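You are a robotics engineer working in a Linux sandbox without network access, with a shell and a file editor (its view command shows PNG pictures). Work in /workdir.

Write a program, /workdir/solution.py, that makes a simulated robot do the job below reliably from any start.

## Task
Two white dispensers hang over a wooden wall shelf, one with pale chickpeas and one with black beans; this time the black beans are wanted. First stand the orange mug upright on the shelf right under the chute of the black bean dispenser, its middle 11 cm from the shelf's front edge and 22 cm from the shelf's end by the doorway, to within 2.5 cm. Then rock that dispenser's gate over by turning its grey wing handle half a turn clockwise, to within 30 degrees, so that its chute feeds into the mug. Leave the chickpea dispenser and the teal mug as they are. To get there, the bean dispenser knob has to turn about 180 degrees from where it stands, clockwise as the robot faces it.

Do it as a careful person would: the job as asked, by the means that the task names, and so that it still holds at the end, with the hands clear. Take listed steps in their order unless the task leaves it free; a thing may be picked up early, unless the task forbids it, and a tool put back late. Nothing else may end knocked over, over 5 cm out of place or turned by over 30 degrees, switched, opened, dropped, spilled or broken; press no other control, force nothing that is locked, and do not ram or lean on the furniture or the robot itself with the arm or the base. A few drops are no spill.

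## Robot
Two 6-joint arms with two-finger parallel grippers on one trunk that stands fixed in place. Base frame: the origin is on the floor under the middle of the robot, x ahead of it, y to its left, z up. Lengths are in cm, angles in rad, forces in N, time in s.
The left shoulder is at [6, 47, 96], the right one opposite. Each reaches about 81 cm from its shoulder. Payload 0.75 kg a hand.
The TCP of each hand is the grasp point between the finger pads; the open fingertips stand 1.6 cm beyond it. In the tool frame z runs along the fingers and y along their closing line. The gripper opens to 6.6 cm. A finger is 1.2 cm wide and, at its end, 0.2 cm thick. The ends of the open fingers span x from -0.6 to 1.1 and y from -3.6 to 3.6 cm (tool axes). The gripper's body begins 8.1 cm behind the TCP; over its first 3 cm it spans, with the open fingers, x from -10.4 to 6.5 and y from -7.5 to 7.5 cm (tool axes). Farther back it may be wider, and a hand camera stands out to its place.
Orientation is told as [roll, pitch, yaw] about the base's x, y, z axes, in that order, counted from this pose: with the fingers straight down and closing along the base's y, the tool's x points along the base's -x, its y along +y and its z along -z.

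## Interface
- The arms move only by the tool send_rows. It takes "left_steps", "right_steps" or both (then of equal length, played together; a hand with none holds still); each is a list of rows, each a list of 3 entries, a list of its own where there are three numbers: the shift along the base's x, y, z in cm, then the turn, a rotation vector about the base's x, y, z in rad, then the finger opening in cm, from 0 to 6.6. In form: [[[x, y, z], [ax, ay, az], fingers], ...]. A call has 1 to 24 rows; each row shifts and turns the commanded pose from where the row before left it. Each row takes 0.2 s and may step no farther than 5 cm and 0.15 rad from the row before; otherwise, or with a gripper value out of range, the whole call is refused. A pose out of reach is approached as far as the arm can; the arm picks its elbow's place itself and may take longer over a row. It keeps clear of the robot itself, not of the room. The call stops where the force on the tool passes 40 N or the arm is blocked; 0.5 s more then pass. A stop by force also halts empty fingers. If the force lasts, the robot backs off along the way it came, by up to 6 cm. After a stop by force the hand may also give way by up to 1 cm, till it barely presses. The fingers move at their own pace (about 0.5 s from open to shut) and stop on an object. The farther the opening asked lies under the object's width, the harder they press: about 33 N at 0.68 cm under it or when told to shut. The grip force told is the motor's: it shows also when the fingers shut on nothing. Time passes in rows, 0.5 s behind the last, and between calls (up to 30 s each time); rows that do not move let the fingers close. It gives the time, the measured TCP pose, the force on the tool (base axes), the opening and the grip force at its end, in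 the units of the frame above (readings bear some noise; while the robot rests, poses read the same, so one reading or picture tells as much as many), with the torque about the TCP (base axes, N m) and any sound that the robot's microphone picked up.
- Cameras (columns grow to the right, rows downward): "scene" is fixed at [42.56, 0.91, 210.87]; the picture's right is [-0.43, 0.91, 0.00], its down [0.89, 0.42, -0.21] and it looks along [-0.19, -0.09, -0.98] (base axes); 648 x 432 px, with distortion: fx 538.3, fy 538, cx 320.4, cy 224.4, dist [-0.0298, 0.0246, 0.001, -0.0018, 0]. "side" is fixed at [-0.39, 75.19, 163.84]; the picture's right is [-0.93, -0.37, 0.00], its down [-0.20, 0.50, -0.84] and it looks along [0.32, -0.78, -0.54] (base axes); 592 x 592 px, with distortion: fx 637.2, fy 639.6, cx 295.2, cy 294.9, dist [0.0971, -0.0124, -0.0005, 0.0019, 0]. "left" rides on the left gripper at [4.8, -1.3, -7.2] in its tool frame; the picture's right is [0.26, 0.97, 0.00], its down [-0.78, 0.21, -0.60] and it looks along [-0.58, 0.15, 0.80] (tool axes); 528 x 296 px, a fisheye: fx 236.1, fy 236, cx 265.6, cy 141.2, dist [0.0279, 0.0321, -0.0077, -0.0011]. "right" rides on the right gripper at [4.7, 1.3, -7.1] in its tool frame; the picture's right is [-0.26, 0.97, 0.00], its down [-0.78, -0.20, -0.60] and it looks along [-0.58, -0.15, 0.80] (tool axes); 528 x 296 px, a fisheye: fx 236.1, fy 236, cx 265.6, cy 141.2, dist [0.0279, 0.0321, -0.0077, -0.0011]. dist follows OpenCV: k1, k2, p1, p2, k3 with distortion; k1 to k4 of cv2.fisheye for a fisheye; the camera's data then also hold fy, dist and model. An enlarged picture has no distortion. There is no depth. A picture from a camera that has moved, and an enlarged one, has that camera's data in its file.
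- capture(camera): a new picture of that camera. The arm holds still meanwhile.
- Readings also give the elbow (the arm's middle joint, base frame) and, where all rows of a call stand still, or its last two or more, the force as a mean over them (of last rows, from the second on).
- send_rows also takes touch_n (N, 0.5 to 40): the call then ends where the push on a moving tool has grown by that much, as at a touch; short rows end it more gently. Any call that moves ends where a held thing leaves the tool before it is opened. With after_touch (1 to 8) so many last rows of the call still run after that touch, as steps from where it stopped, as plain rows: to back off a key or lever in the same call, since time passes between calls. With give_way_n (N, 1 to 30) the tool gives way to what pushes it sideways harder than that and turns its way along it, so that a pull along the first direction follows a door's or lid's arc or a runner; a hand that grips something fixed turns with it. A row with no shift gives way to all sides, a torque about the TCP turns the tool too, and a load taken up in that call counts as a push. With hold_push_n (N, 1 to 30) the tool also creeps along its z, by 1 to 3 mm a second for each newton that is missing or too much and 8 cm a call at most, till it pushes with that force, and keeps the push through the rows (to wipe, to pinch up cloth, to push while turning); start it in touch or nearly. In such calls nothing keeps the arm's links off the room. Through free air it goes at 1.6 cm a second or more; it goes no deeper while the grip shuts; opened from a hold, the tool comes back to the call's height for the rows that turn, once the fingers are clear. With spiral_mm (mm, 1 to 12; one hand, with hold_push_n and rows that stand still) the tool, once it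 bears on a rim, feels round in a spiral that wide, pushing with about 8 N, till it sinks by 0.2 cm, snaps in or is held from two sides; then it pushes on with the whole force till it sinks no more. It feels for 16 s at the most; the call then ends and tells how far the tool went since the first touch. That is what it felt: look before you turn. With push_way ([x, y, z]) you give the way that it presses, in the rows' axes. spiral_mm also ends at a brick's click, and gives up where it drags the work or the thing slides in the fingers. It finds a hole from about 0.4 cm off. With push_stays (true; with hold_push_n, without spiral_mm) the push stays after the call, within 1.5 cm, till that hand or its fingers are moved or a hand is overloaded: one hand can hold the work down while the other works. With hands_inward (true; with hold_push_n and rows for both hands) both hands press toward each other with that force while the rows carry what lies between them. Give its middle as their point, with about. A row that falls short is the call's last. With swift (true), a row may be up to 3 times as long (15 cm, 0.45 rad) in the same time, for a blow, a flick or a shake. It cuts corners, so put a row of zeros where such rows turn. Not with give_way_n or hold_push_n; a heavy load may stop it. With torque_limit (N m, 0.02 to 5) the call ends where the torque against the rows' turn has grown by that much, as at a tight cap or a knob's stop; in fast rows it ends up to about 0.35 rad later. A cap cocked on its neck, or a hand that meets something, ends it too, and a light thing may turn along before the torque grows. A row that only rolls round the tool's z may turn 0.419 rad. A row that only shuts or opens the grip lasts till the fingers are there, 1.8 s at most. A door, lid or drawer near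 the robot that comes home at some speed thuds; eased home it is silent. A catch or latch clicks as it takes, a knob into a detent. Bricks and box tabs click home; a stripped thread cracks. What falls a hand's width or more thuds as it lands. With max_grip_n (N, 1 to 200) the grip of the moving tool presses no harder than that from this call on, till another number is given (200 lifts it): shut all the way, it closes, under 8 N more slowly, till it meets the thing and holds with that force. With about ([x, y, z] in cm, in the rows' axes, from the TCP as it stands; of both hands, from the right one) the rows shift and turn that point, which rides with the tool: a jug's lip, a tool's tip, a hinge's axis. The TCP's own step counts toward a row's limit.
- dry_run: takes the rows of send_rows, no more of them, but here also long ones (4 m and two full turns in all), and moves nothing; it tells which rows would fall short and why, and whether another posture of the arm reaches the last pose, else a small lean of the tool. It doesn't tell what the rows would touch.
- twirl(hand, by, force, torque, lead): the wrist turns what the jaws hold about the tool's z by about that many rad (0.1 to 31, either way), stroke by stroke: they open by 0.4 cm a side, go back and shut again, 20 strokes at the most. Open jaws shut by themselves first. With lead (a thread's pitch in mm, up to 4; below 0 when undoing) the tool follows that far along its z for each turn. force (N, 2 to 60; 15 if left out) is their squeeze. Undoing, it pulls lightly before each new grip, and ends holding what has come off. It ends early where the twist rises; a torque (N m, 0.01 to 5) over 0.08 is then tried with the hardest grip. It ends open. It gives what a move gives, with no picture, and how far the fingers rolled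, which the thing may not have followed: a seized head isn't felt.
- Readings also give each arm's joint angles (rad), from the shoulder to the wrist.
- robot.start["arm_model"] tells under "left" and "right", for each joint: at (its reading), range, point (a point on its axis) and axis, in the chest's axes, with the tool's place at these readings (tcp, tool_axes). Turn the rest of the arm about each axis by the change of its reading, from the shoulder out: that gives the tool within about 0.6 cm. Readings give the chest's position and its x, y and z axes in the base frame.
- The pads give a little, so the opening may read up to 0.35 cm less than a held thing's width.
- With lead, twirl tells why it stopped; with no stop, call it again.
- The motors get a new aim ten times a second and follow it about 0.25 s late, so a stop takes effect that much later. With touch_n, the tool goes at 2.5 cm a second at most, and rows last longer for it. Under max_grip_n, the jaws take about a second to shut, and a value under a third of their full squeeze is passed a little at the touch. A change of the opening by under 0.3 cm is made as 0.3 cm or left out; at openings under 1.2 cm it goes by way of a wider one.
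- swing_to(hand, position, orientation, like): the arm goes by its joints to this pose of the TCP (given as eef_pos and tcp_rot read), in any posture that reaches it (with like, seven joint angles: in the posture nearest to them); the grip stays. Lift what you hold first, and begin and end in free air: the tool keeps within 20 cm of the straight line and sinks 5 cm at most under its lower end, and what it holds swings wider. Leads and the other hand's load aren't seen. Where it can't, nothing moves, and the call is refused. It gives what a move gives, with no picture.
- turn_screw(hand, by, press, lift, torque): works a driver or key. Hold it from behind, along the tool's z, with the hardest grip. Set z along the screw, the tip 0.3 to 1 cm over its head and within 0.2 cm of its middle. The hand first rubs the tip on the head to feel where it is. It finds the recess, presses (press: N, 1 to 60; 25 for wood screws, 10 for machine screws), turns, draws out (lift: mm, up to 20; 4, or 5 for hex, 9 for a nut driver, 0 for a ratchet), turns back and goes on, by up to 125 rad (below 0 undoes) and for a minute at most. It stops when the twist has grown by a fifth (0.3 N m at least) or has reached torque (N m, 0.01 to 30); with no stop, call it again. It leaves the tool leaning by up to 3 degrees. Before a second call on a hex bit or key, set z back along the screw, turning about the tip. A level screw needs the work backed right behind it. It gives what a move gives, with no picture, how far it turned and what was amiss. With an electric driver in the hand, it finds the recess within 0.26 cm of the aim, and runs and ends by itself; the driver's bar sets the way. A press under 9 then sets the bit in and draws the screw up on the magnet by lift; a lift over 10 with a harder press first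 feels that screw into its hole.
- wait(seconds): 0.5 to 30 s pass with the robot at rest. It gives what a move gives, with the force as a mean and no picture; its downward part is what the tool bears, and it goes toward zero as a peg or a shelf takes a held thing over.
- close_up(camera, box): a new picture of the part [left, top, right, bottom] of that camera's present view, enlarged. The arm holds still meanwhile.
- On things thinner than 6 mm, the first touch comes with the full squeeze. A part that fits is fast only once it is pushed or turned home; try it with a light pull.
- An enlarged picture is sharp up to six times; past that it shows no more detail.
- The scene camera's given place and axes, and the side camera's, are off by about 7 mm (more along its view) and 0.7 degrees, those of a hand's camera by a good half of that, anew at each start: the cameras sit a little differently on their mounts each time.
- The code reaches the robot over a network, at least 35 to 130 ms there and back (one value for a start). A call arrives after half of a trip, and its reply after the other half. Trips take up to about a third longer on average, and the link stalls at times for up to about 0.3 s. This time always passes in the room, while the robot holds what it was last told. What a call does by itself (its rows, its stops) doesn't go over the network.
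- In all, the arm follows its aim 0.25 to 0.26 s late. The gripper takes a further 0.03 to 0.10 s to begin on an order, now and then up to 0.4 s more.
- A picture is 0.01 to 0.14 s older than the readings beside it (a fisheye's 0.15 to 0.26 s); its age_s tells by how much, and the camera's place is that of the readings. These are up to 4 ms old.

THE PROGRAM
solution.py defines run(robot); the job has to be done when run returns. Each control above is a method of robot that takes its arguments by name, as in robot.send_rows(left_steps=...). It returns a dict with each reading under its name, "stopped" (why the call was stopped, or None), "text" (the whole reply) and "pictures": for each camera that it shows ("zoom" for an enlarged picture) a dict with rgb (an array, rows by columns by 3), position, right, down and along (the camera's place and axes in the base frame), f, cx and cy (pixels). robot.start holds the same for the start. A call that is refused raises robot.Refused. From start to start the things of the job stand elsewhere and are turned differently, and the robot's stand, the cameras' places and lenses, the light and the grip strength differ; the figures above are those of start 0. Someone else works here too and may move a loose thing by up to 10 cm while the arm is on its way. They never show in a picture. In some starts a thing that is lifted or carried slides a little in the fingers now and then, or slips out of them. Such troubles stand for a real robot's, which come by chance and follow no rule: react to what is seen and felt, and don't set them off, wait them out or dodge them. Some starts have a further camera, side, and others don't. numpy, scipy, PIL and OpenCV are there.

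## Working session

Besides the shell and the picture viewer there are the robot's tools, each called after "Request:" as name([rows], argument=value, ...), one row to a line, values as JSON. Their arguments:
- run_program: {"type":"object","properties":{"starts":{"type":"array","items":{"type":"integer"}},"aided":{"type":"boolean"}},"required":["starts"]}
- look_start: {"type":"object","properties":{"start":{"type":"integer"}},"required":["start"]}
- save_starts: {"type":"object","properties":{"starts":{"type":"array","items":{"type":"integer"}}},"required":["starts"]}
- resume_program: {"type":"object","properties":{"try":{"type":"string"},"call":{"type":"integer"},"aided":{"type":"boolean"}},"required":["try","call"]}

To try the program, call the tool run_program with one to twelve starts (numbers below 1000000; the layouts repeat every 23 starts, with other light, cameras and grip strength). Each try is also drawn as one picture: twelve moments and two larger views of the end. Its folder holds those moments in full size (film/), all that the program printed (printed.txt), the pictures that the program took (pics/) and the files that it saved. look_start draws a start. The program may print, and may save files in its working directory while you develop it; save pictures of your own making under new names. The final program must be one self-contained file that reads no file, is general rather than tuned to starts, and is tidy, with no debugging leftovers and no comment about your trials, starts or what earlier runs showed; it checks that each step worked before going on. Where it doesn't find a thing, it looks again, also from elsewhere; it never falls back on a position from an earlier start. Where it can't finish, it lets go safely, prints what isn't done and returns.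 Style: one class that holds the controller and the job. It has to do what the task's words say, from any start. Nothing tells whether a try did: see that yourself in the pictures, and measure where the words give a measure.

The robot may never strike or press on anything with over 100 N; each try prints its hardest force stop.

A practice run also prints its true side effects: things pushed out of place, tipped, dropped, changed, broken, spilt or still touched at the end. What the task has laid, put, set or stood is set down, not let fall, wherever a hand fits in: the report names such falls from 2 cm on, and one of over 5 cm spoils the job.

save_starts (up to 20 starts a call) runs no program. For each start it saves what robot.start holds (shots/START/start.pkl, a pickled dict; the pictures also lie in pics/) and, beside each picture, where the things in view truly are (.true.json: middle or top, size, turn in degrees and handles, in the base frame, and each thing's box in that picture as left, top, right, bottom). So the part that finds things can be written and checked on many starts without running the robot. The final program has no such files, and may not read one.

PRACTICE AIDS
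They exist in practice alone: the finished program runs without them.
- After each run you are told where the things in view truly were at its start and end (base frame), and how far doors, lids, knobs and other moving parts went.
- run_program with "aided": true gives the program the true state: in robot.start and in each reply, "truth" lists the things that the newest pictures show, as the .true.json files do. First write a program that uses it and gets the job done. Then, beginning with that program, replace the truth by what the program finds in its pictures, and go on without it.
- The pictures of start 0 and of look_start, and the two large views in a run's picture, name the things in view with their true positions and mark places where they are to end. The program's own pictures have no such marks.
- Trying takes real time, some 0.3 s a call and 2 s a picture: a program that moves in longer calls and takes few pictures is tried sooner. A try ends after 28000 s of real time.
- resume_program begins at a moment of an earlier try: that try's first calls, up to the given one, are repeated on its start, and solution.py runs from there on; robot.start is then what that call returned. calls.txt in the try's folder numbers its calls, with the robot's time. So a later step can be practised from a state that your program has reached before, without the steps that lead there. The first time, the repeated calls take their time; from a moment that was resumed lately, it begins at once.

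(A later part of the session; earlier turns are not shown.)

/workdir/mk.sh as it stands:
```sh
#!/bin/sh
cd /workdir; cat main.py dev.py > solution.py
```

View /workdir/runs/030_start307/film.png

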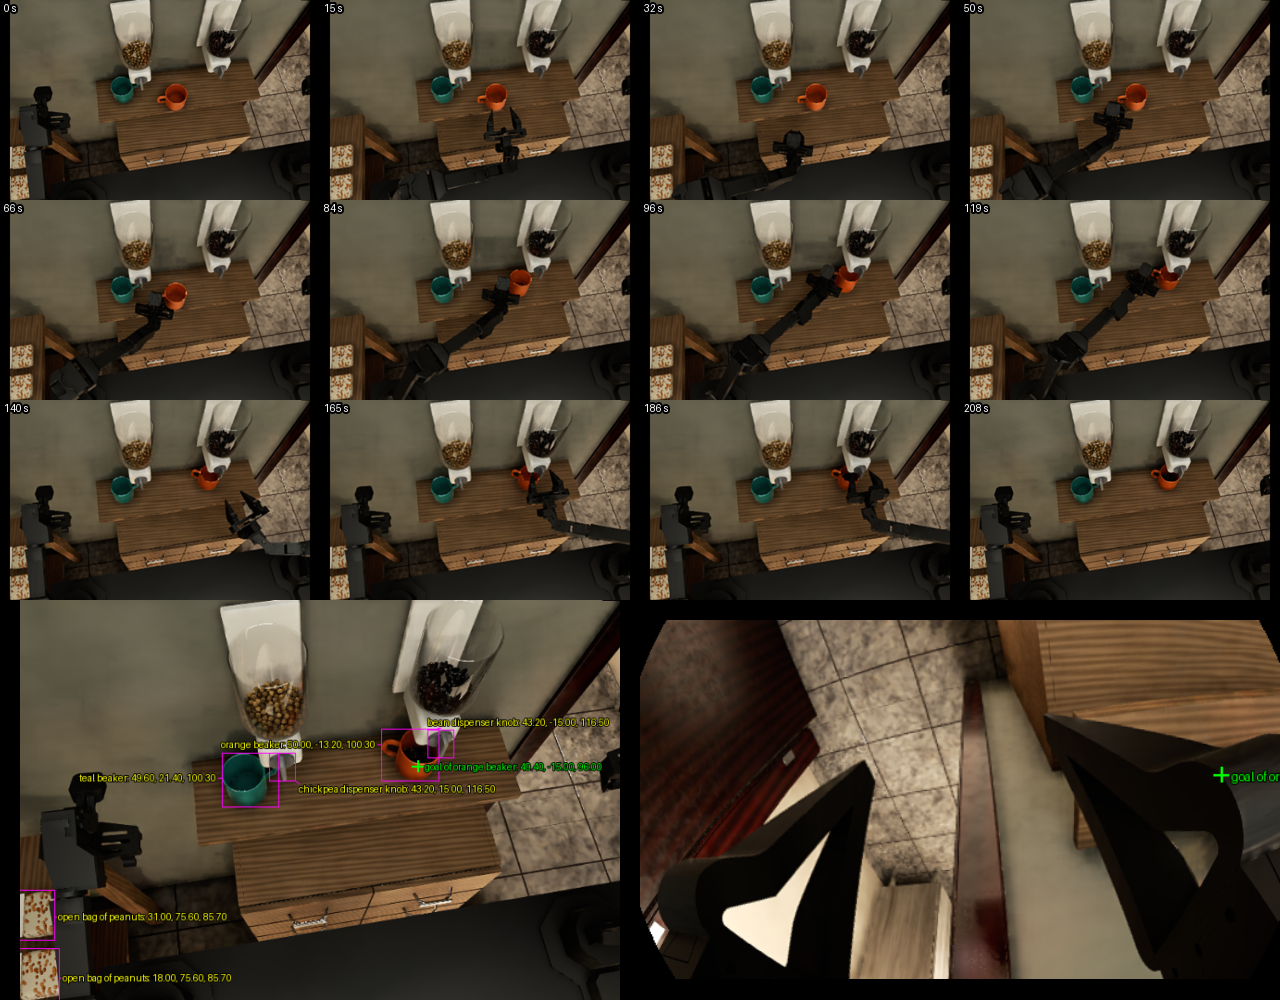

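Request:
run_program(starts=[312,313,314,315,316,317,318,319,320,321,322])

```text
start 312: the program ran to its end; ended at 224 s after 137 calls; force stops 0; side effects: none; picture: runs/031_start312/film.png
truly, at the start (base frame, cm): orange beaker middle [49.1, 8.3, 100.3], turned 90.0 degrees; dispenser shelf top [52.4, 4.0, 96.0], turned 90.0 degrees; bean dispenser knob middle [48.2, -10.0, 116.5], turned to 0.0 degrees (shut 0.0, open 360.0); chickpea dispenser knob middle [48.2, 20.0, 116.5], turned to 0.0 degrees (shut 0.0, open 360.0); teal beaker middle [54.6, 30.6, 100.3], turned -70.0 degrees; open bag of peanuts middle [36.0, 80.6, 85.7], turned 0.0 degrees; open bag of peanuts middle [23.0, 80.6, 85.7], turned 0.0 degrees
truly, at the end (base frame, cm): orange beaker middle [53.3, -9.3, 100.3], turned 114.0 degrees; dispenser shelf top [52.4, 4.0, 96.0], turned 90.0 degrees; bean dispenser knob middle [48.2, -10.0, 116.5], turned to 179.5 degrees (shut 0.0, open 360.0); chickpea dispenser knob middle [48.2, 20.0, 116.5], turned to 0.0 degrees (shut 0.0, open 360.0); teal beaker middle [54.6, 30.6, 100.3], turned -70.0 degrees; open bag of peanuts middle [36.0, 80.6, 85.7], turned 0.0 degrees; open bag of peanuts middle [23.0, 80.6, 85.7], turned 0.0 degrees
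truly, parts that move: bean dispenser knob turns from 0 (shut) to 360 (open) degrees: 0 at the start, 0 to 179.5 on the way, 179.5 at the end; chickpea dispenser knob turns from 0 (shut) to 360 (open) degrees: 0 at the start, 0 to 0 on the way, 0 at the end; top left odds drawer slides from 0 (shut) to 188 (open) mm: 0 at the start, 0 to 0 on the way, 0 at the end; top right odds drawer slides from 0 (shut) to 188 (open) mm: 0 at the start, 0 to 0 on the way, 0 at the end

start 313: the program ran to its end; ended at 234 s after 129 calls; force stops 0; side effects: none; picture: runs/031_start313/film.png
truly, at the start (base frame, cm): orange beaker middle [50.1, 15.1, 100.3], turned 90.0 degrees; dispenser shelf top [47.4, 9.0, 96.0], turned 90.0 degrees; bean dispenser knob middle [43.2, -5.0, 116.5], turned to 0.0 degrees (shut 0.0, open 360.0); chickpea dispenser knob middle [43.2, 25.0, 116.5], turned to 0.0 degrees (shut 0.0, open 360.0); teal beaker middle [49.6, 32.6, 100.3], turned -70.0 degrees
truly, at the end (base frame, cm): orange beaker middle [48.7, -3.9, 100.3], turned 115.0 degrees; dispenser shelf top [47.4, 9.0, 96.0], turned 90.0 degrees; bean dispenser knob middle [43.2, -5.0, 116.5], turned to 179.4 degrees (shut 0.0, open 360.0); chickpea dispenser knob middle [43.2, 25.0, 116.5], turned to 0.0 degrees (shut 0.0, open 360.0); teal beaker middle [49.6, 32.6, 100.3], turned -70.0 degrees
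truly, parts that move: bean dispenser knob turns from 0 (shut) to 360 (open) degrees: 0 at the start, 0 to 179.4 on the way, 179.4 at the end; chickpea dispenser knob turns from 0 (shut) to 360 (open) degrees: 0 at the start, 0 to 0 on the way, 0 at the end; top left odds drawer slides from 0 (shut) to 188 (open) mm: 0 at the start, 0 to 0 on the way, 0 at the end; top right odds drawer slides from 0 (shut) to 188 (open) mm: 0 at the start, 0 to 0 on the way, 0 at the end
Looking again: the mug is not where it was.

start 314: the program ran to its end; ended at 570 s after 291 calls; force stops 0; side effects: none; picture: runs/031_start314/film.png
truly, at the start (base frame, cm): orange beaker middle [63.3, -2.6, 100.3], turned 45.0 degrees; dispenser shelf top [68.2, 1.1, 96.0], turned 45.0 degrees; bean dispenser knob middle [55.3, -5.8, 116.5], turned to 0.0 degrees (shut 0.0, open 360.0)
truly, at the end (base frame, cm): orange beaker middle [60.0, -9.5, 100.3], turned 62.0 degrees; dispenser shelf top [68.2, 1.1, 96.0], turned 45.0 degrees; bean dispenser knob middle [55.3, -5.8, 116.5], turned to 179.3 degrees (shut 0.0, open 360.0)
truly, parts that move: bean dispenser knob turns from 0 (shut) to 360 (open) degrees: 0 at the start, 0 to 179.3 on the way, 179.3 at the end; chickpea dispenser knob turns from 0 (shut) to 360 (open) degrees: 0 at the start, 0 to 0 on the way, 0 at the end; top left odds drawer slides from 0 (shut) to 188 (open) mm: 0 at the start, 0 to 0 on the way, 0 at the end; top right odds drawer slides from 0 (shut) to 188 (open) mm: 0 at the start, 0 to 0 on the way, 0 at the end
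Looking again: there is no way to carry the mug.

start 315: the program ran to its end; ended at 156 s after 95 calls; force stops 0; side effects: none; picture: runs/031_start315/film.png
truly, at the start (base frame, cm): orange beaker middle [51.2, -13.0, 100.3], turned 90.0 degrees; dispenser shelf top [57.4, 4.0, 96.0], turned 90.0 degrees; bean dispenser knob middle [53.2, -10.0, 116.5], turned to 0.0 degrees (shut 0.0, open 360.0); chickpea dispenser knob middle [53.2, 20.0, 116.5], turned to 0.0 degrees (shut 0.0, open 360.0); open bag of peanuts middle [28.0, 80.6, 85.7], turned 0.0 degrees; open bag of peanuts middle [41.0, 80.6, 85.7], turned 0.0 degrees
truly, at the end (base frame, cm): orange beaker middle [59.2, -8.7, 100.3], turned 106.0 degrees; dispenser shelf top [57.4, 4.0, 96.0], turned 90.0 degrees; bean dispenser knob middle [53.2, -10.0, 116.5], turned to 179.5 degrees (shut 0.0, open 360.0); chickpea dispenser knob middle [53.2, 20.0, 116.5], turned to 0.0 degrees (shut 0.0, open 360.0); open bag of peanuts middle [28.0, 80.6, 85.7], turned 0.0 degrees; open bag of peanuts middle [41.0, 80.6, 85.7], turned 0.0 degrees
truly, parts that move: bean dispenser knob turns from 0 (shut) to 360 (open) degrees: 0 at the start, 0 to 179.5 on the way, 179.5 at the end; chickpea dispenser knob turns from 0 (shut) to 360 (open) degrees: 0 at the start, 0 to 0 on the way, 0 at the end; top right odds drawer slides from 0 (shut) to 188 (open) mm: 0 at the start, 0 to 0 on the way, 0 at the end; top left odds drawer slides from 0 (shut) to 188 (open) mm: 0 at the start, 0 to 0 on the way, 0 at the end

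start 316: the program ran to its end; ended at 178 s after 106 calls; force stops 0; side effects: none; picture: runs/031_start316/film.png
truly, at the start (base frame, cm): orange beaker middle [49.6, 3.6, 100.3], turned 90.0 degrees; dispenser shelf top [52.4, 4.0, 96.0], turned 90.0 degrees; bean dispenser knob middle [48.2, -10.0, 116.5], turned to 0.0 degrees (shut 0.0, open 360.0); chickpea dispenser knob middle [48.2, 20.0, 116.5], turned to 0.0 degrees (shut 0.0, open 360.0); teal beaker middle [54.6, 25.1, 100.3], turned -70.0 degrees; open bag of peanuts middle [36.0, 80.6, 85.7], turned 0.0 degrees; open bag of peanuts middle [23.0, 80.6, 85.7], turned 0.0 degrees
truly, at the end (base frame, cm): orange beaker middle [54.1, -9.1, 100.3], turned 91.0 degrees; dispenser shelf top [52.4, 4.0, 96.0], turned 90.0 degrees; bean dispenser knob middle [48.2, -10.0, 116.5], turned to 179.6 degrees (shut 0.0, open 360.0); chickpea dispenser knob middle [48.2, 20.0, 116.5], turned to 0.0 degrees (shut 0.0, open 360.0); teal beaker middle [54.6, 25.1, 100.3], turned -70.0 degrees; open bag of peanuts middle [36.0, 80.6, 85.7], turned 0.0 degrees; open bag of peanuts middle [23.0, 80.6, 85.7], turned 0.0 degrees
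truly, parts that move: bean dispenser knob turns from 0 (shut) to 360 (open) degrees: 0 at the start, 0 to 179.6 on the way, 179.6 at the end; chickpea dispenser knob turns from 0 (shut) to 360 (open) degrees: 0 at the start, 0 to 0 on the way, 0 at the end; top left odds drawer slides from 0 (shut) to 188 (open) mm: 0 at the start, 0 to 0 on the way, 0 at the end; top right odds drawer slides from 0 (shut) to 188 (open) mm: 0 at the start, 0 to 0 on the way, 0 at the end

start 317: the program ran to its end; ended at 278 s after 162 calls; force stops 0; side effects: none; picture: runs/031_start317/film.png
truly, at the start (base frame, cm): orange beaker middle [52.5, 4.4, 100.3], turned 90.0 degrees; dispenser shelf top [47.4, -1.0, 96.0], turned 90.0 degrees; bean dispenser knob middle [43.2, -15.0, 116.5], turned to 0.0 degrees (shut 0.0, open 360.0); teal beaker middle [49.6, 23.8, 100.3], turned -70.0 degrees; chickpea dispenser knob middle [43.2, 15.0, 116.5], turned to 0.0 degrees (shut 0.0, open 360.0); open bag of peanuts middle [31.0, 75.6, 85.7], turned 0.0 degrees; open bag of peanuts middle [18.0, 75.6, 85.7], turned 0.0 degrees
truly, at the end (base frame, cm): orange beaker middle [48.8, -13.4, 100.3], turned 109.0 degrees; dispenser shelf top [47.4, -1.0, 96.0], turned 90.0 degrees; bean dispenser knob middle [43.2, -15.0, 116.5], turned to 179.1 degrees (shut 0.0, open 360.0); teal beaker middle [49.6, 23.8, 100.3], turned -70.0 degrees; chickpea dispenser knob middle [43.2, 15.0, 116.5], turned to 0.0 degrees (shut 0.0, open 360.0); open bag of peanuts middle [31.0, 75.6, 85.7], turned 0.0 degrees; open bag of peanuts middle [18.0, 75.6, 85.7], turned 0.0 degrees
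truly, parts that move: bean dispenser knob turns from 0 (shut) to 360 (open) degrees: 0 at the start, 0 to 179.1 on the way, 179.1 at the end; chickpea dispenser knob turns from 0 (shut) to 360 (open) degrees: 0 at the start, 0 to 0 on the way, 0 at the end; top left odds drawer slides from 0 (shut) to 188 (open) mm: 0 at the start, 0 to 0 on the way, 0 at the end; top right odds drawer slides from 0 (shut) to 188 (open) mm: 0 at the start, 0 to 0 on the way, 0 at the end

start 318: the program ran to its end; ended at 191 s after 112 calls; force stops 0; side effects: none; picture: runs/031_start318/film.png
truly, at the start (base frame, cm): orange beaker middle [52.5, 5.1, 100.3], turned 90.0 degrees; dispenser shelf top [52.4, 4.0, 96.0], turned 90.0 degrees; bean dispenser knob middle [48.2, -10.0, 116.5], turned to 0.0 degrees (shut 0.0, open 360.0); chickpea dispenser knob middle [48.2, 20.0, 116.5], turned to 0.0 degrees (shut 0.0, open 360.0); teal beaker middle [54.6, 25.5, 100.3], turned -70.0 degrees; open bag of peanuts middle [36.0, 80.6, 85.7], turned 0.0 degrees; open bag of peanuts middle [23.0, 80.6, 85.7], turned 0.0 degrees
truly, at the end (base frame, cm): orange beaker middle [54.0, -8.6, 100.3], turned 98.0 degrees; dispenser shelf top [52.4, 4.0, 96.0], turned 90.0 degrees; bean dispenser knob middle [48.2, -10.0, 116.5], turned to 179.1 degrees (shut 0.0, open 360.0); chickpea dispenser knob middle [48.2, 20.0, 116.5], turned to 0.0 degrees (shut 0.0, open 360.0); teal beaker middle [54.6, 25.5, 100.3], turned -70.0 degrees; open bag of peanuts middle [23.0, 80.6, 85.7], turned 0.0 degrees
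truly, parts that move: bean dispenser knob turns from 0 (shut) to 360 (open) degrees: 0 at the start, 0 to 179.1 on the way, 179.1 at the end; chickpea dispenser knob turns from 0 (shut) to 360 (open) degrees: 0 at the start, 0 to 0 on the way, 0 at the end; top left odds drawer slides from 0 (shut) to 188 (open) mm: 0 at the start, 0 to 0 on the way, 0 at the end; top right odds drawer slides from 0 (shut) to 188 (open) mm: 0 at the start, 0 to 0 on the way, 0 at the end

start 319: the program ran to its end; ended at 191 s after 111 calls; force stops 0; side effects: none; picture: runs/031_start319/film.png
truly, at the start (base frame, cm): orange beaker middle [51.4, 8.0, 100.3], turned 90.0 degrees; dispenser shelf top [52.4, 4.0, 96.0], turned 90.0 degrees; bean dispenser knob middle [48.2, -10.0, 116.5], turned to 0.0 degrees (shut 0.0, open 360.0); chickpea dispenser knob middle [48.2, 20.0, 116.5], turned to 0.0 degrees (shut 0.0, open 360.0); teal beaker middle [54.6, 25.3, 100.3], turned -70.0 degrees; open bag of peanuts middle [36.0, 80.6, 85.7], turned 0.0 degrees; open bag of peanuts middle [23.0, 80.6, 85.7], turned 0.0 degrees
truly, at the end (base frame, cm): orange beaker middle [54.0, -8.8, 100.3], turned 105.0 degrees; dispenser shelf top [52.4, 4.0, 96.0], turned 90.0 degrees; bean dispenser knob middle [48.2, -10.0, 116.5], turned to 179.6 degrees (shut 0.0, open 360.0); chickpea dispenser knob middle [48.2, 20.0, 116.5], turned to 0.0 degrees (shut 0.0, open 360.0); teal beaker middle [54.6, 25.3, 100.3], turned -70.0 degrees; open bag of peanuts middle [36.0, 80.6, 85.7], turned 0.0 degrees; open bag of peanuts middle [23.0, 80.6, 85.7], turned 0.0 degrees
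truly, parts that move: bean dispenser knob turns from 0 (shut) to 360 (open) degrees: 0 at the start, 0 to 179.6 on the way, 179.6 at the end; chickpea dispenser knob turns from 0 (shut) to 360 (open) degrees: 0 at the start, 0 to 0 on the way, 0 at the end; top left odds drawer slides from 0 (shut) to 188 (open) mm: 0 at the start, 0 to 0 on the way, 0 at the end; top right odds drawer slides from 0 (shut) to 188 (open) mm: 0 at the start, 0 to 0 on the way, 0 at the end

start 320: the program ran to its end; ended at 274 s after 156 calls; force stops 0; side effects: none; picture: runs/031_start320/film.png
truly, at the start (base frame, cm): orange beaker middle [51.7, 7.5, 100.3], turned 90.0 degrees; dispenser shelf top [52.4, 4.0, 96.0], turned 90.0 degrees; bean dispenser knob middle [48.2, -10.0, 116.5], turned to 0.0 degrees (shut 0.0, open 360.0); teal beaker middle [54.6, 34.0, 100.3], turned -70.0 degrees; chickpea dispenser knob middle [48.2, 20.0, 116.5], turned to 0.0 degrees (shut 0.0, open 360.0); open bag of peanuts middle [36.0, 80.6, 85.7], turned 0.0 degrees; open bag of peanuts middle [23.0, 80.6, 85.7], turned 0.0 degrees
truly, at the end (base frame, cm): orange beaker middle [53.7, -9.1, 100.3], turned 117.0 degrees; dispenser shelf top [52.4, 4.0, 96.0], turned 90.0 degrees; bean dispenser knob middle [48.2, -10.0, 116.5], turned to 179.1 degrees (shut 0.0, open 360.0); teal beaker middle [54.6, 34.0, 100.3], turned -70.0 degrees; chickpea dispenser knob middle [48.2, 20.0, 116.5], turned to 0.0 degrees (shut 0.0, open 360.0)
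truly, parts that move: bean dispenser knob turns from 0 (shut) to 360 (open) degrees: 0 at the start, -0.1 to 179.1 on the way, 179.1 at the end; chickpea dispenser knob turns from 0 (shut) to 360 (open) degrees: 0 at the start, 0 to 0 on the way, 0 at the end; top left odds drawer slides from 0 (shut) to 188 (open) mm: 0 at the start, 0 to 0 on the way, 0 at the end; top right odds drawer slides from 0 (shut) to 188 (open) mm: 0 at the start, 0 to 0 on the way, 0 at the end

start 321: the program ran to its end; ended at 197 s after 112 calls; force stops 0; side effects: none; picture: runs/031_start321/film.png
truly, at the start (base frame, cm): orange beaker middle [48.7, 11.2, 100.3], turned 90.0 degrees; dispenser shelf top [52.4, 9.0, 96.0], turned 90.0 degrees; bean dispenser knob middle [48.2, -5.0, 116.5], turned to 0.0 degrees (shut 0.0, open 360.0); chickpea dispenser knob middle [48.2, 25.0, 116.5], turned to 0.0 degrees (shut 0.0, open 360.0); teal beaker middle [54.6, 35.6, 100.3], turned -70.0 degrees
truly, at the end (base frame, cm): orange beaker middle [53.4, -3.6, 100.3], turned 117.0 degrees; dispenser shelf top [52.4, 9.0, 96.0], turned 90.0 degrees; bean dispenser knob middle [48.2, -5.0, 116.5], turned to 179.2 degrees (shut 0.0, open 360.0); chickpea dispenser knob middle [48.2, 25.0, 116.5], turned to 0.0 degrees (shut 0.0, open 360.0); teal beaker middle [54.6, 35.6, 100.3], turned -70.0 degrees
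truly, parts that move: bean dispenser knob turns from 0 (shut) to 360 (open) degrees: 0 at the start, 0 to 179.2 on the way, 179.2 at the end; chickpea dispenser knob turns from 0 (shut) to 360 (open) degrees: 0 at the start, 0 to 0 on the way, 0 at the end; top left odds drawer slides from 0 (shut) to 188 (open) mm: 0 at the start, 0 to 0 on the way, 0 at the end; top right odds drawer slides from 0 (shut) to 188 (open) mm: 0 at the start, 0 to 0 on the way, 0 at the end

start 322: the program ran to its end; ended at 683 s after 415 calls; force stops 0; side effects: none; picture: runs/031_start322/film.png
truly, at the start (base frame, cm): orange beaker middle [41.6, -2.2, 100.3], turned 90.0 degrees; dispenser shelf top [47.4, -1.0, 96.0], turned 90.0 degrees; bean dispenser knob middle [43.2, -15.0, 116.5], turned to 0.0 degrees (shut 0.0, open 360.0); teal beaker middle [49.6, 23.4, 100.3], turned -70.0 degrees; chickpea dispenser knob middle [43.2, 15.0, 116.5], turned to 0.0 degrees (shut 0.0, open 360.0); open bag of peanuts middle [31.0, 75.6, 85.7], turned 0.0 degrees; open bag of peanuts middle [18.0, 75.6, 85.7], turned 0.0 degrees
truly, at the end (base frame, cm): orange beaker middle [48.8, -13.9, 100.3], turned 114.0 degrees; dispenser shelf top [47.4, -1.0, 96.0], turned 90.0 degrees; bean dispenser knob middle [43.2, -15.0, 116.5], turned to 179.0 degrees (shut 0.0, open 360.0); teal beaker middle [49.6, 23.4, 100.3], turned -70.0 degrees; chickpea dispenser knob middle [43.2, 15.0, 116.5], turned to 0.0 degrees (shut 0.0, open 360.0); open bag of peanuts middle [31.0, 75.6, 85.7], turned 0.0 degrees; open bag of peanuts middle [18.0, 75.6, 85.7], turned 0.0 degrees
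truly, parts that move: bean dispenser knob turns from 0 (shut) to 360 (open) degrees: 0 at the start, -0.2 to 179 on the way, 179 at the end; chickpea dispenser knob turns from 0 (shut) to 360 (open) degrees: 0 at the start, 0 to 0 on the way, 0 at the end; top left odds drawer slides from 0 (shut) to 188 (open) mm: 0 at the start, 0 to 0 on the way, 0 at the end; top right odds drawer slides from 0 (shut) to 188 (open) mm: 0 at the start, 0 to 0 on the way, 0 at the end
Looking again: the mug is not where it was.
Looking again: the mug is not under the chute.
Looking again: the mug is not under the chute.
```

View /workdir/runs/031_start322/film.png

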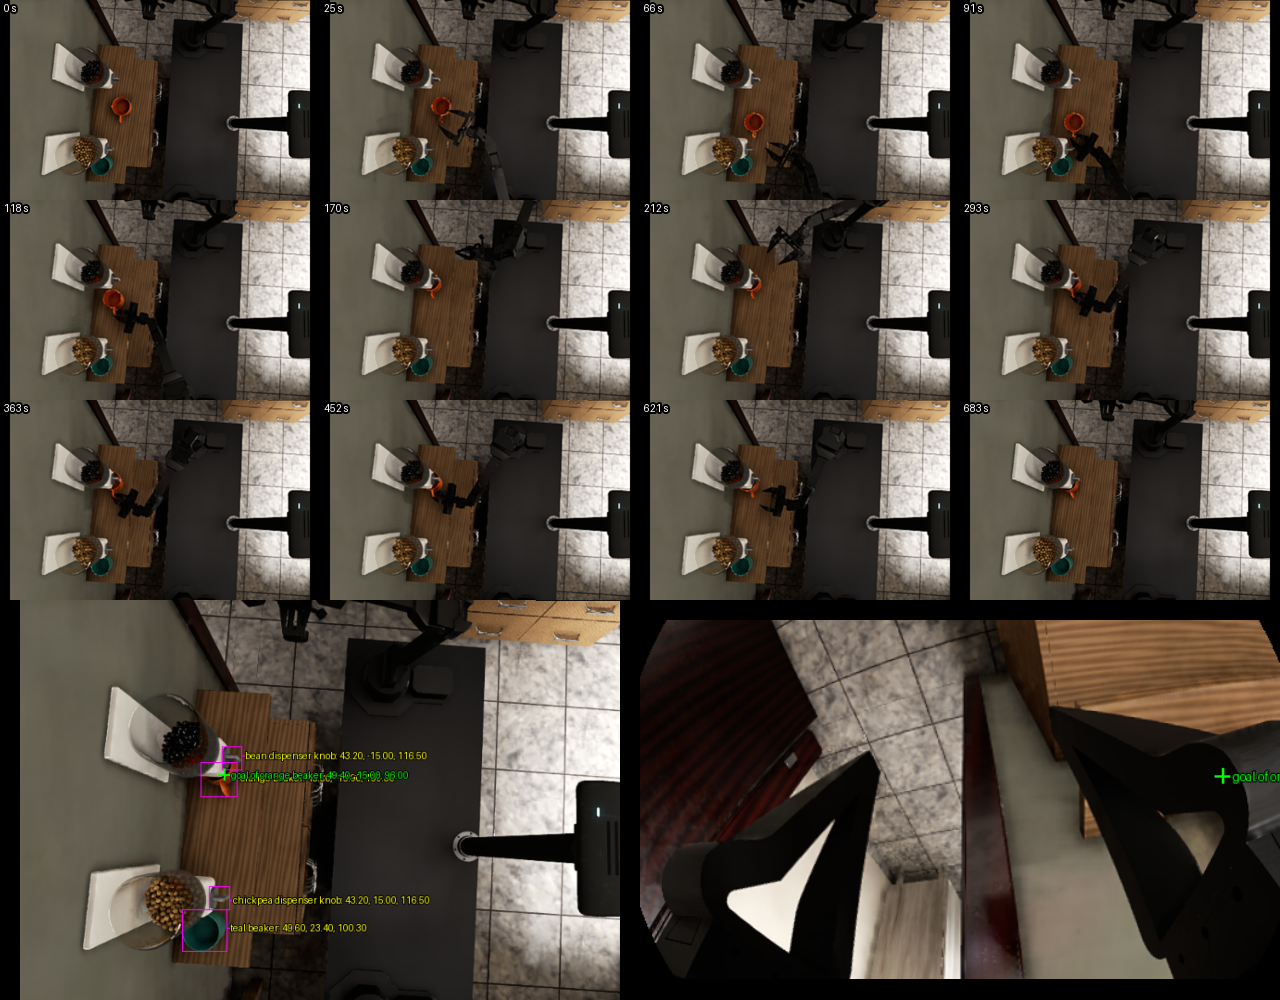

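View /workdir/runs/031_start314/film.png

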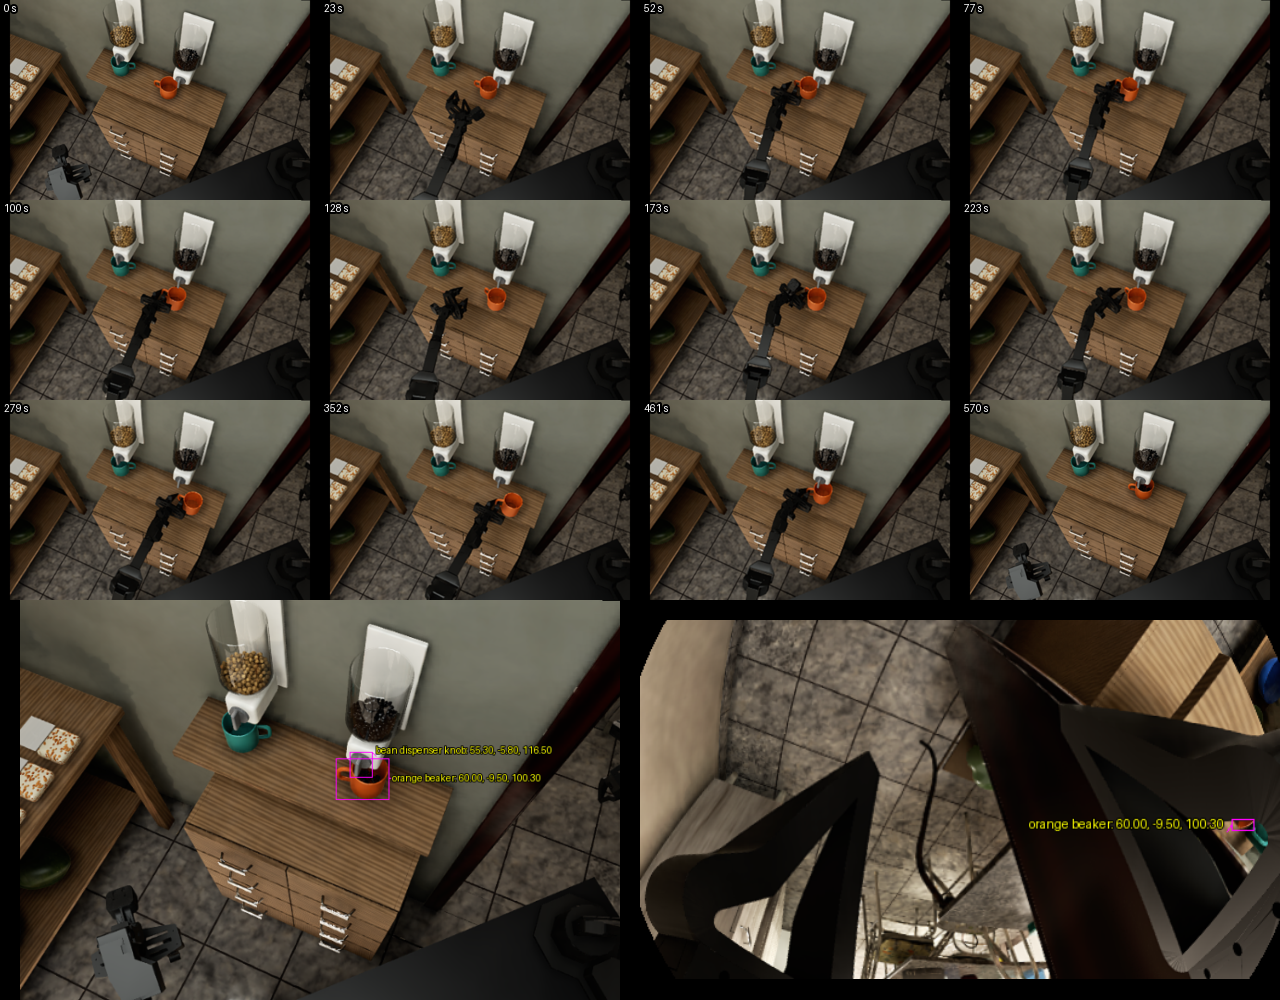

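```bash
cd /workdir && ls runs/031_start322 && head -8 runs/031_start322/calls.txt | cut -c1-300; ls runs/031_start322/pics | wc -l; ls runs/031_start322/pics | head
```

```text
calls.txt
film
film.png
pics
printed.txt
solution.py
1 0.1 s capture
2 0.2 s capture
3 1.9 s close_up
4 2.0 s close_up
5 9.4 s swing_to
6 10.6 s swing_to
7 12.1 s swing_to
8 13.4 s swing_to
138
000_left.json
000_left.png
000_right.json
000_right.png
000_scene.json
000_scene.png
000_side.json
000_side.png
001_scene.json
001_scene.png
```

```bash
cd /workdir && cp main.py old/main_final1.py && sh mk.sh && python - <<'E'
import re
L=[l.split() for l in open('runs/031_start322/calls.txt')]
out=[];prev=None;n=0
for l in L:
    k=l[3]
    if k in('swing_to','close_up'):
        if prev!=k: out.append(f"{l[1]}:{k[:5]}")
    prev=k
print(' '.join(out))
E
```

```text
1.9:close 9.4:swing 16.6:swing 25.0:swing 47.5:swing 58.9:swing 160.3:swing 175.8:swing 182.2:swing 209.3:swing 217.1:swing 245.6:swing 256.7:swing 333.2:swing 406.7:swing 482.9:swing 555.3:swing 625.4:swing 672.1:swing 680.3:swing
```

Request:
run_program(starts=[322,314])

```text
start 322: the program ran to its end; ended at 187 s after 108 calls; force stops 0; side effects: none; picture: runs/032_start322/film.png
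truly, at the start (base frame, cm): orange beaker middle [41.6, -2.2, 100.3], turned 90.0 degrees; dispenser shelf top [47.4, -1.0, 96.0], turned 90.0 degrees; bean dispenser knob middle [43.2, -15.0, 116.5], turned to 0.0 degrees (shut 0.0, open 360.0); teal beaker middle [49.6, 23.4, 100.3], turned -70.0 degrees; chickpea dispenser knob middle [43.2, 15.0, 116.5], turned to 0.0 degrees (shut 0.0, open 360.0); open bag of peanuts middle [31.0, 75.6, 85.7], turned 0.0 degrees; open bag of peanuts middle [18.0, 75.6, 85.7], turned 0.0 degrees
truly, at the end (base frame, cm): orange beaker middle [48.1, -13.9, 100.3], turned 117.0 degrees; dispenser shelf top [47.4, -1.0, 96.0], turned 90.0 degrees; bean dispenser knob middle [43.2, -15.0, 116.5], turned to 179.6 degrees (shut 0.0, open 360.0); teal beaker middle [49.6, 23.4, 100.3], turned -70.0 degrees; chickpea dispenser knob middle [43.2, 15.0, 116.5], turned to 0.0 degrees (shut 0.0, open 360.0); open bag of peanuts middle [31.0, 75.6, 85.7], turned 0.0 degrees; open bag of peanuts middle [18.0, 75.6, 85.7], turned 0.0 degrees
truly, parts that move: bean dispenser knob turns from 0 (shut) to 360 (open) degrees: 0 at the start, 0 to 179.6 on the way, 179.6 at the end; chickpea dispenser knob turns from 0 (shut) to 360 (open) degrees: 0 at the start, 0 to 0 on the way, 0 at the end; top left odds drawer slides from 0 (shut) to 188 (open) mm: 0 at the start, 0 to 0 on the way, 0 at the end; top right odds drawer slides from 0 (shut) to 188 (open) mm: 0 at the start, 0 to 0 on the way, 0 at the end
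took [-7.23 10.61 91.57] 1.2 L0 h-45/70f -46>-16@1,-1 w 0.77 room 3.7 F 15
  released w 0.7 room 3.4 F 26
wing right [ -0.1   -0.73 117.59] w 0.98 [-7.47 -0.08 20.59]
  turned 179 w 0.98 F 13
end [ -0.05  -0.64 117.11] teal [ 0.15 40.06 -5.74]? 187s cpu 27

start 314: the program ran to its end; ended at 380 s after 197 calls; force stops 0; side effects: none; picture: runs/032_start314/film.png
truly, at the start (base frame, cm): orange beaker middle [63.3, -2.6, 100.3], turned 45.0 degrees; dispenser shelf top [68.2, 1.1, 96.0], turned 45.0 degrees; bean dispenser knob middle [55.3, -5.8, 116.5], turned to 0.0 degrees (shut 0.0, open 360.0)
truly, at the end (base frame, cm): orange beaker middle [59.3, -8.8, 100.3], turned 109.0 degrees; dispenser shelf top [68.2, 1.1, 96.0], turned 45.0 degrees; bean dispenser knob middle [55.3, -5.8, 116.5], turned to 179.0 degrees (shut 0.0, open 360.0)
truly, parts that move: bean dispenser knob turns from 0 (shut) to 360 (open) degrees: 0 at the start, 0 to 179 on the way, 179 at the end; chickpea dispenser knob turns from 0 (shut) to 360 (open) degrees: 0 at the start, 0 to 0 on the way, 0 at the end; top left odds drawer slides from 0 (shut) to 188 (open) mm: 0 at the start, 0 to 0 on the way, 0 at the end; top right odds drawer slides from 0 (shut) to 188 (open) mm: 0 at the start, 0 to 0 on the way, 0 at the end
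took [-2.51  6.04 89.67] 3.9 L0 h-90/70f -1>-1@-6,0 w 0.92 room 3.9 F 29
  released w 0.92 room 3.6 F 35
took [-5.87 -0.2  89.07] 2.7 L0 h-75/62n -14>31@-6,4 w 0.95 room 3.3 F 28
  released w 0.95 room 2.7 F 29
took [ -6.5    4.73 141.44] 1.1 L0 h-15/70f -27>-12@1,-0 w 0.78 room 3.8 F 19
  released w 0.75 room 3.6 F 29
wing left [  0.78  -0.06 153.3 ] w 1.09 [-7.52  0.08 20.55]
  turned 179 w 1.04 F 28
end [  0.85  -0.07 153.17] teal [  0.11  34.29 290.05] 380s cpu 33
```

```bash
cd /workdir && cp main.py solution.py && ls runs/031_start322/pics/*.png | sed 's/.*\///;s/.png//' | tr '\n' ' '; echo; awk '$4=="capture"||$4=="close_up"{printf "%s:%s ",$1,$2}' runs/031_start322/calls.txt; echo; cat runs/031_start322/pics/030_right.json | head -c 700; ls runs/031_start322/film
```

```text
000_left 000_right 000_scene 000_side 001_scene 002_side 003_zoom 004_zoom 011_left 015_left 021_left 026_left 039_left 045_left 050_left 054_left 057_left 061_left 066_left 107_left 119_right 125_right 130_right 136_right 140_right 151_right 156_right 162_right 166_right 177_right 183_right 188_right 191_right 194_right 198_right 202_right 230_right 235_right 239_right 243_right 246_right 249_right 253_right 280_right 286_right 290_right 293_right 296_right 299_right 304_right 331_right 336_right 340_right 343_right 346_right 350_right 354_right 379_right 385_right 389_right 392_right 395_right 398_right 402_right 428_right 433_right 438_right 442_right 460_right 
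1:0.1 2:0.2 3:1.9 4:2.0 10:14.5 13:17.8 18:29.0 22:34.0 32:51.3 37:62.1 41:67.4 44:71.6 47:76.0 50:80.3 54:86.0 86:157.0 96:172.4 101:178.9 106:185.4 111:192.5 115:198.0 124:213.4 129:221.3 134:228.4 138:234.2 147:249.8 153:262.0 157:266.9 160:270.4 163:274.2 166:278.1 170:283.2 195:327.6 200:336.3 204:341.2 207:344.9 210:348.7 213:352.6 217:357.7 242:400.8 247:409.9 251:414.8 254:418.8 257:422.6 260:426.8 264:432.0 289:476.9 294:486.1 298:491.1 301:494.8 304:498.6 307:502.5 311:507.6 335:549.1 340:558.4 344:563.3 347:567.1 350:570.6 353:574.6 357:579.8 381:622.4 386:628.6 391:635.5 395:641.2 412:676.2 
00_0s.png
01_25s.png
02_66s.png
03_91s.png
04_118s.png
05_170s.png
06_212s.png
07_293s.png
08_363s.png
09_452s.png
10_621s.png
11_683s.pngcat: runs/031_start322/pics/030_right.json: No such file or directory
```

```bash
cd /workdir && cat runs/031_start322/pics/202_right.json | tr -d ' \n' | head -c 600; python - <<'E'
import cv2,numpy as np
names='107_left 166_right 177_right 202_right 230_right 253_right 280_right 304_right 331_right 354_right 379_right 428_right'.split()
ims=[]
for n in names:
    im=cv2.imread(f'runs/031_start322/pics/{n}.png');im=(255*(im/255.)**.6).astype(np.uint8);cv2.putText(im,n,(5,18),0,.6,(0,255,255),2);ims.append(im)
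cv2.imwrite('v/s322.jpg',np.vstack([np.hstack(ims[i:i+3]) for i in range(0,12,3)]))
E
```

```text
{"position":[39.79,-7.3,108.4],"right":[-0.4347,-0.8801,-0.1912],"down":[-0.6861,0.4612,-0.5626],"along":[0.5833,-0.1134,-0.8043],"f":236.1,"cx":265.6,"cy":141.2,"fy":236.0,"dist":[0.0279,0.0321,-0.0077,-0.0011],"model":"fisheye","age_s":0.225}
```

View /workdir/v/s322.jpg

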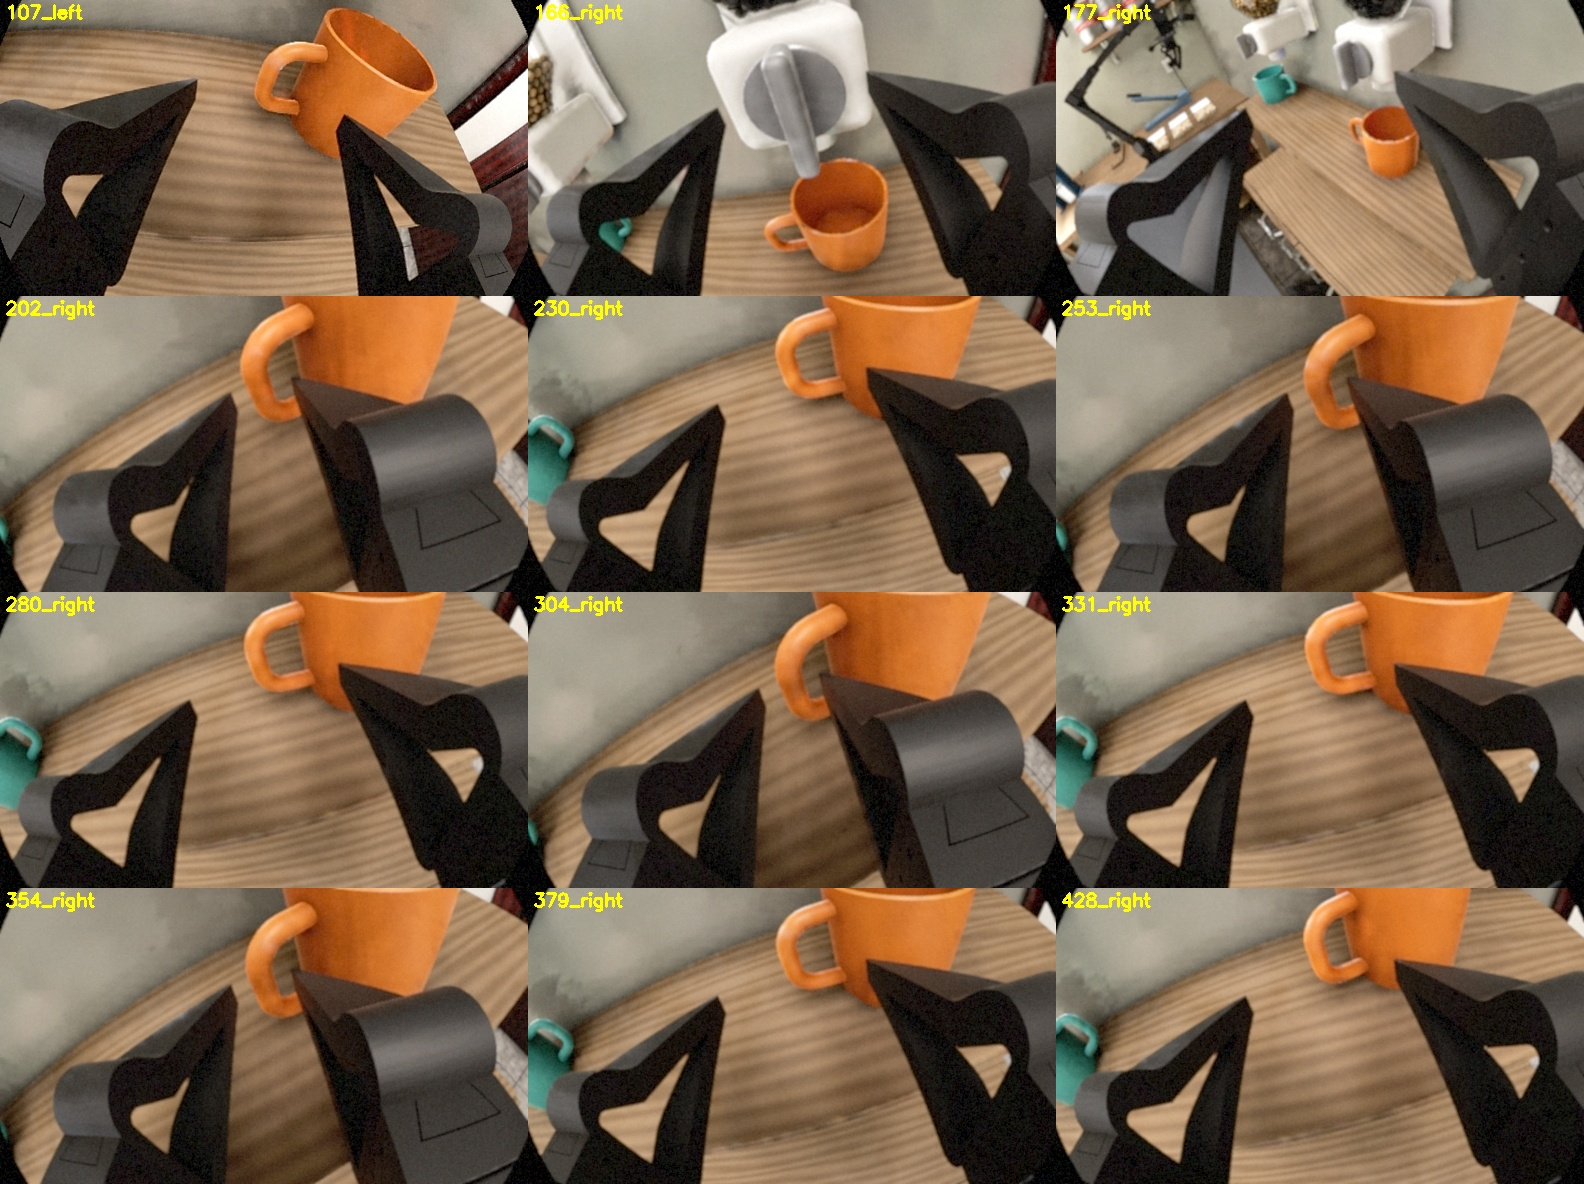

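Request:
save_starts(starts=[322])

```text
shots/322: start.pkl, pics/000_scene.true.json, pics/000_right.true.json, pics/000_left.true.json, pics/000_side.true.json
```

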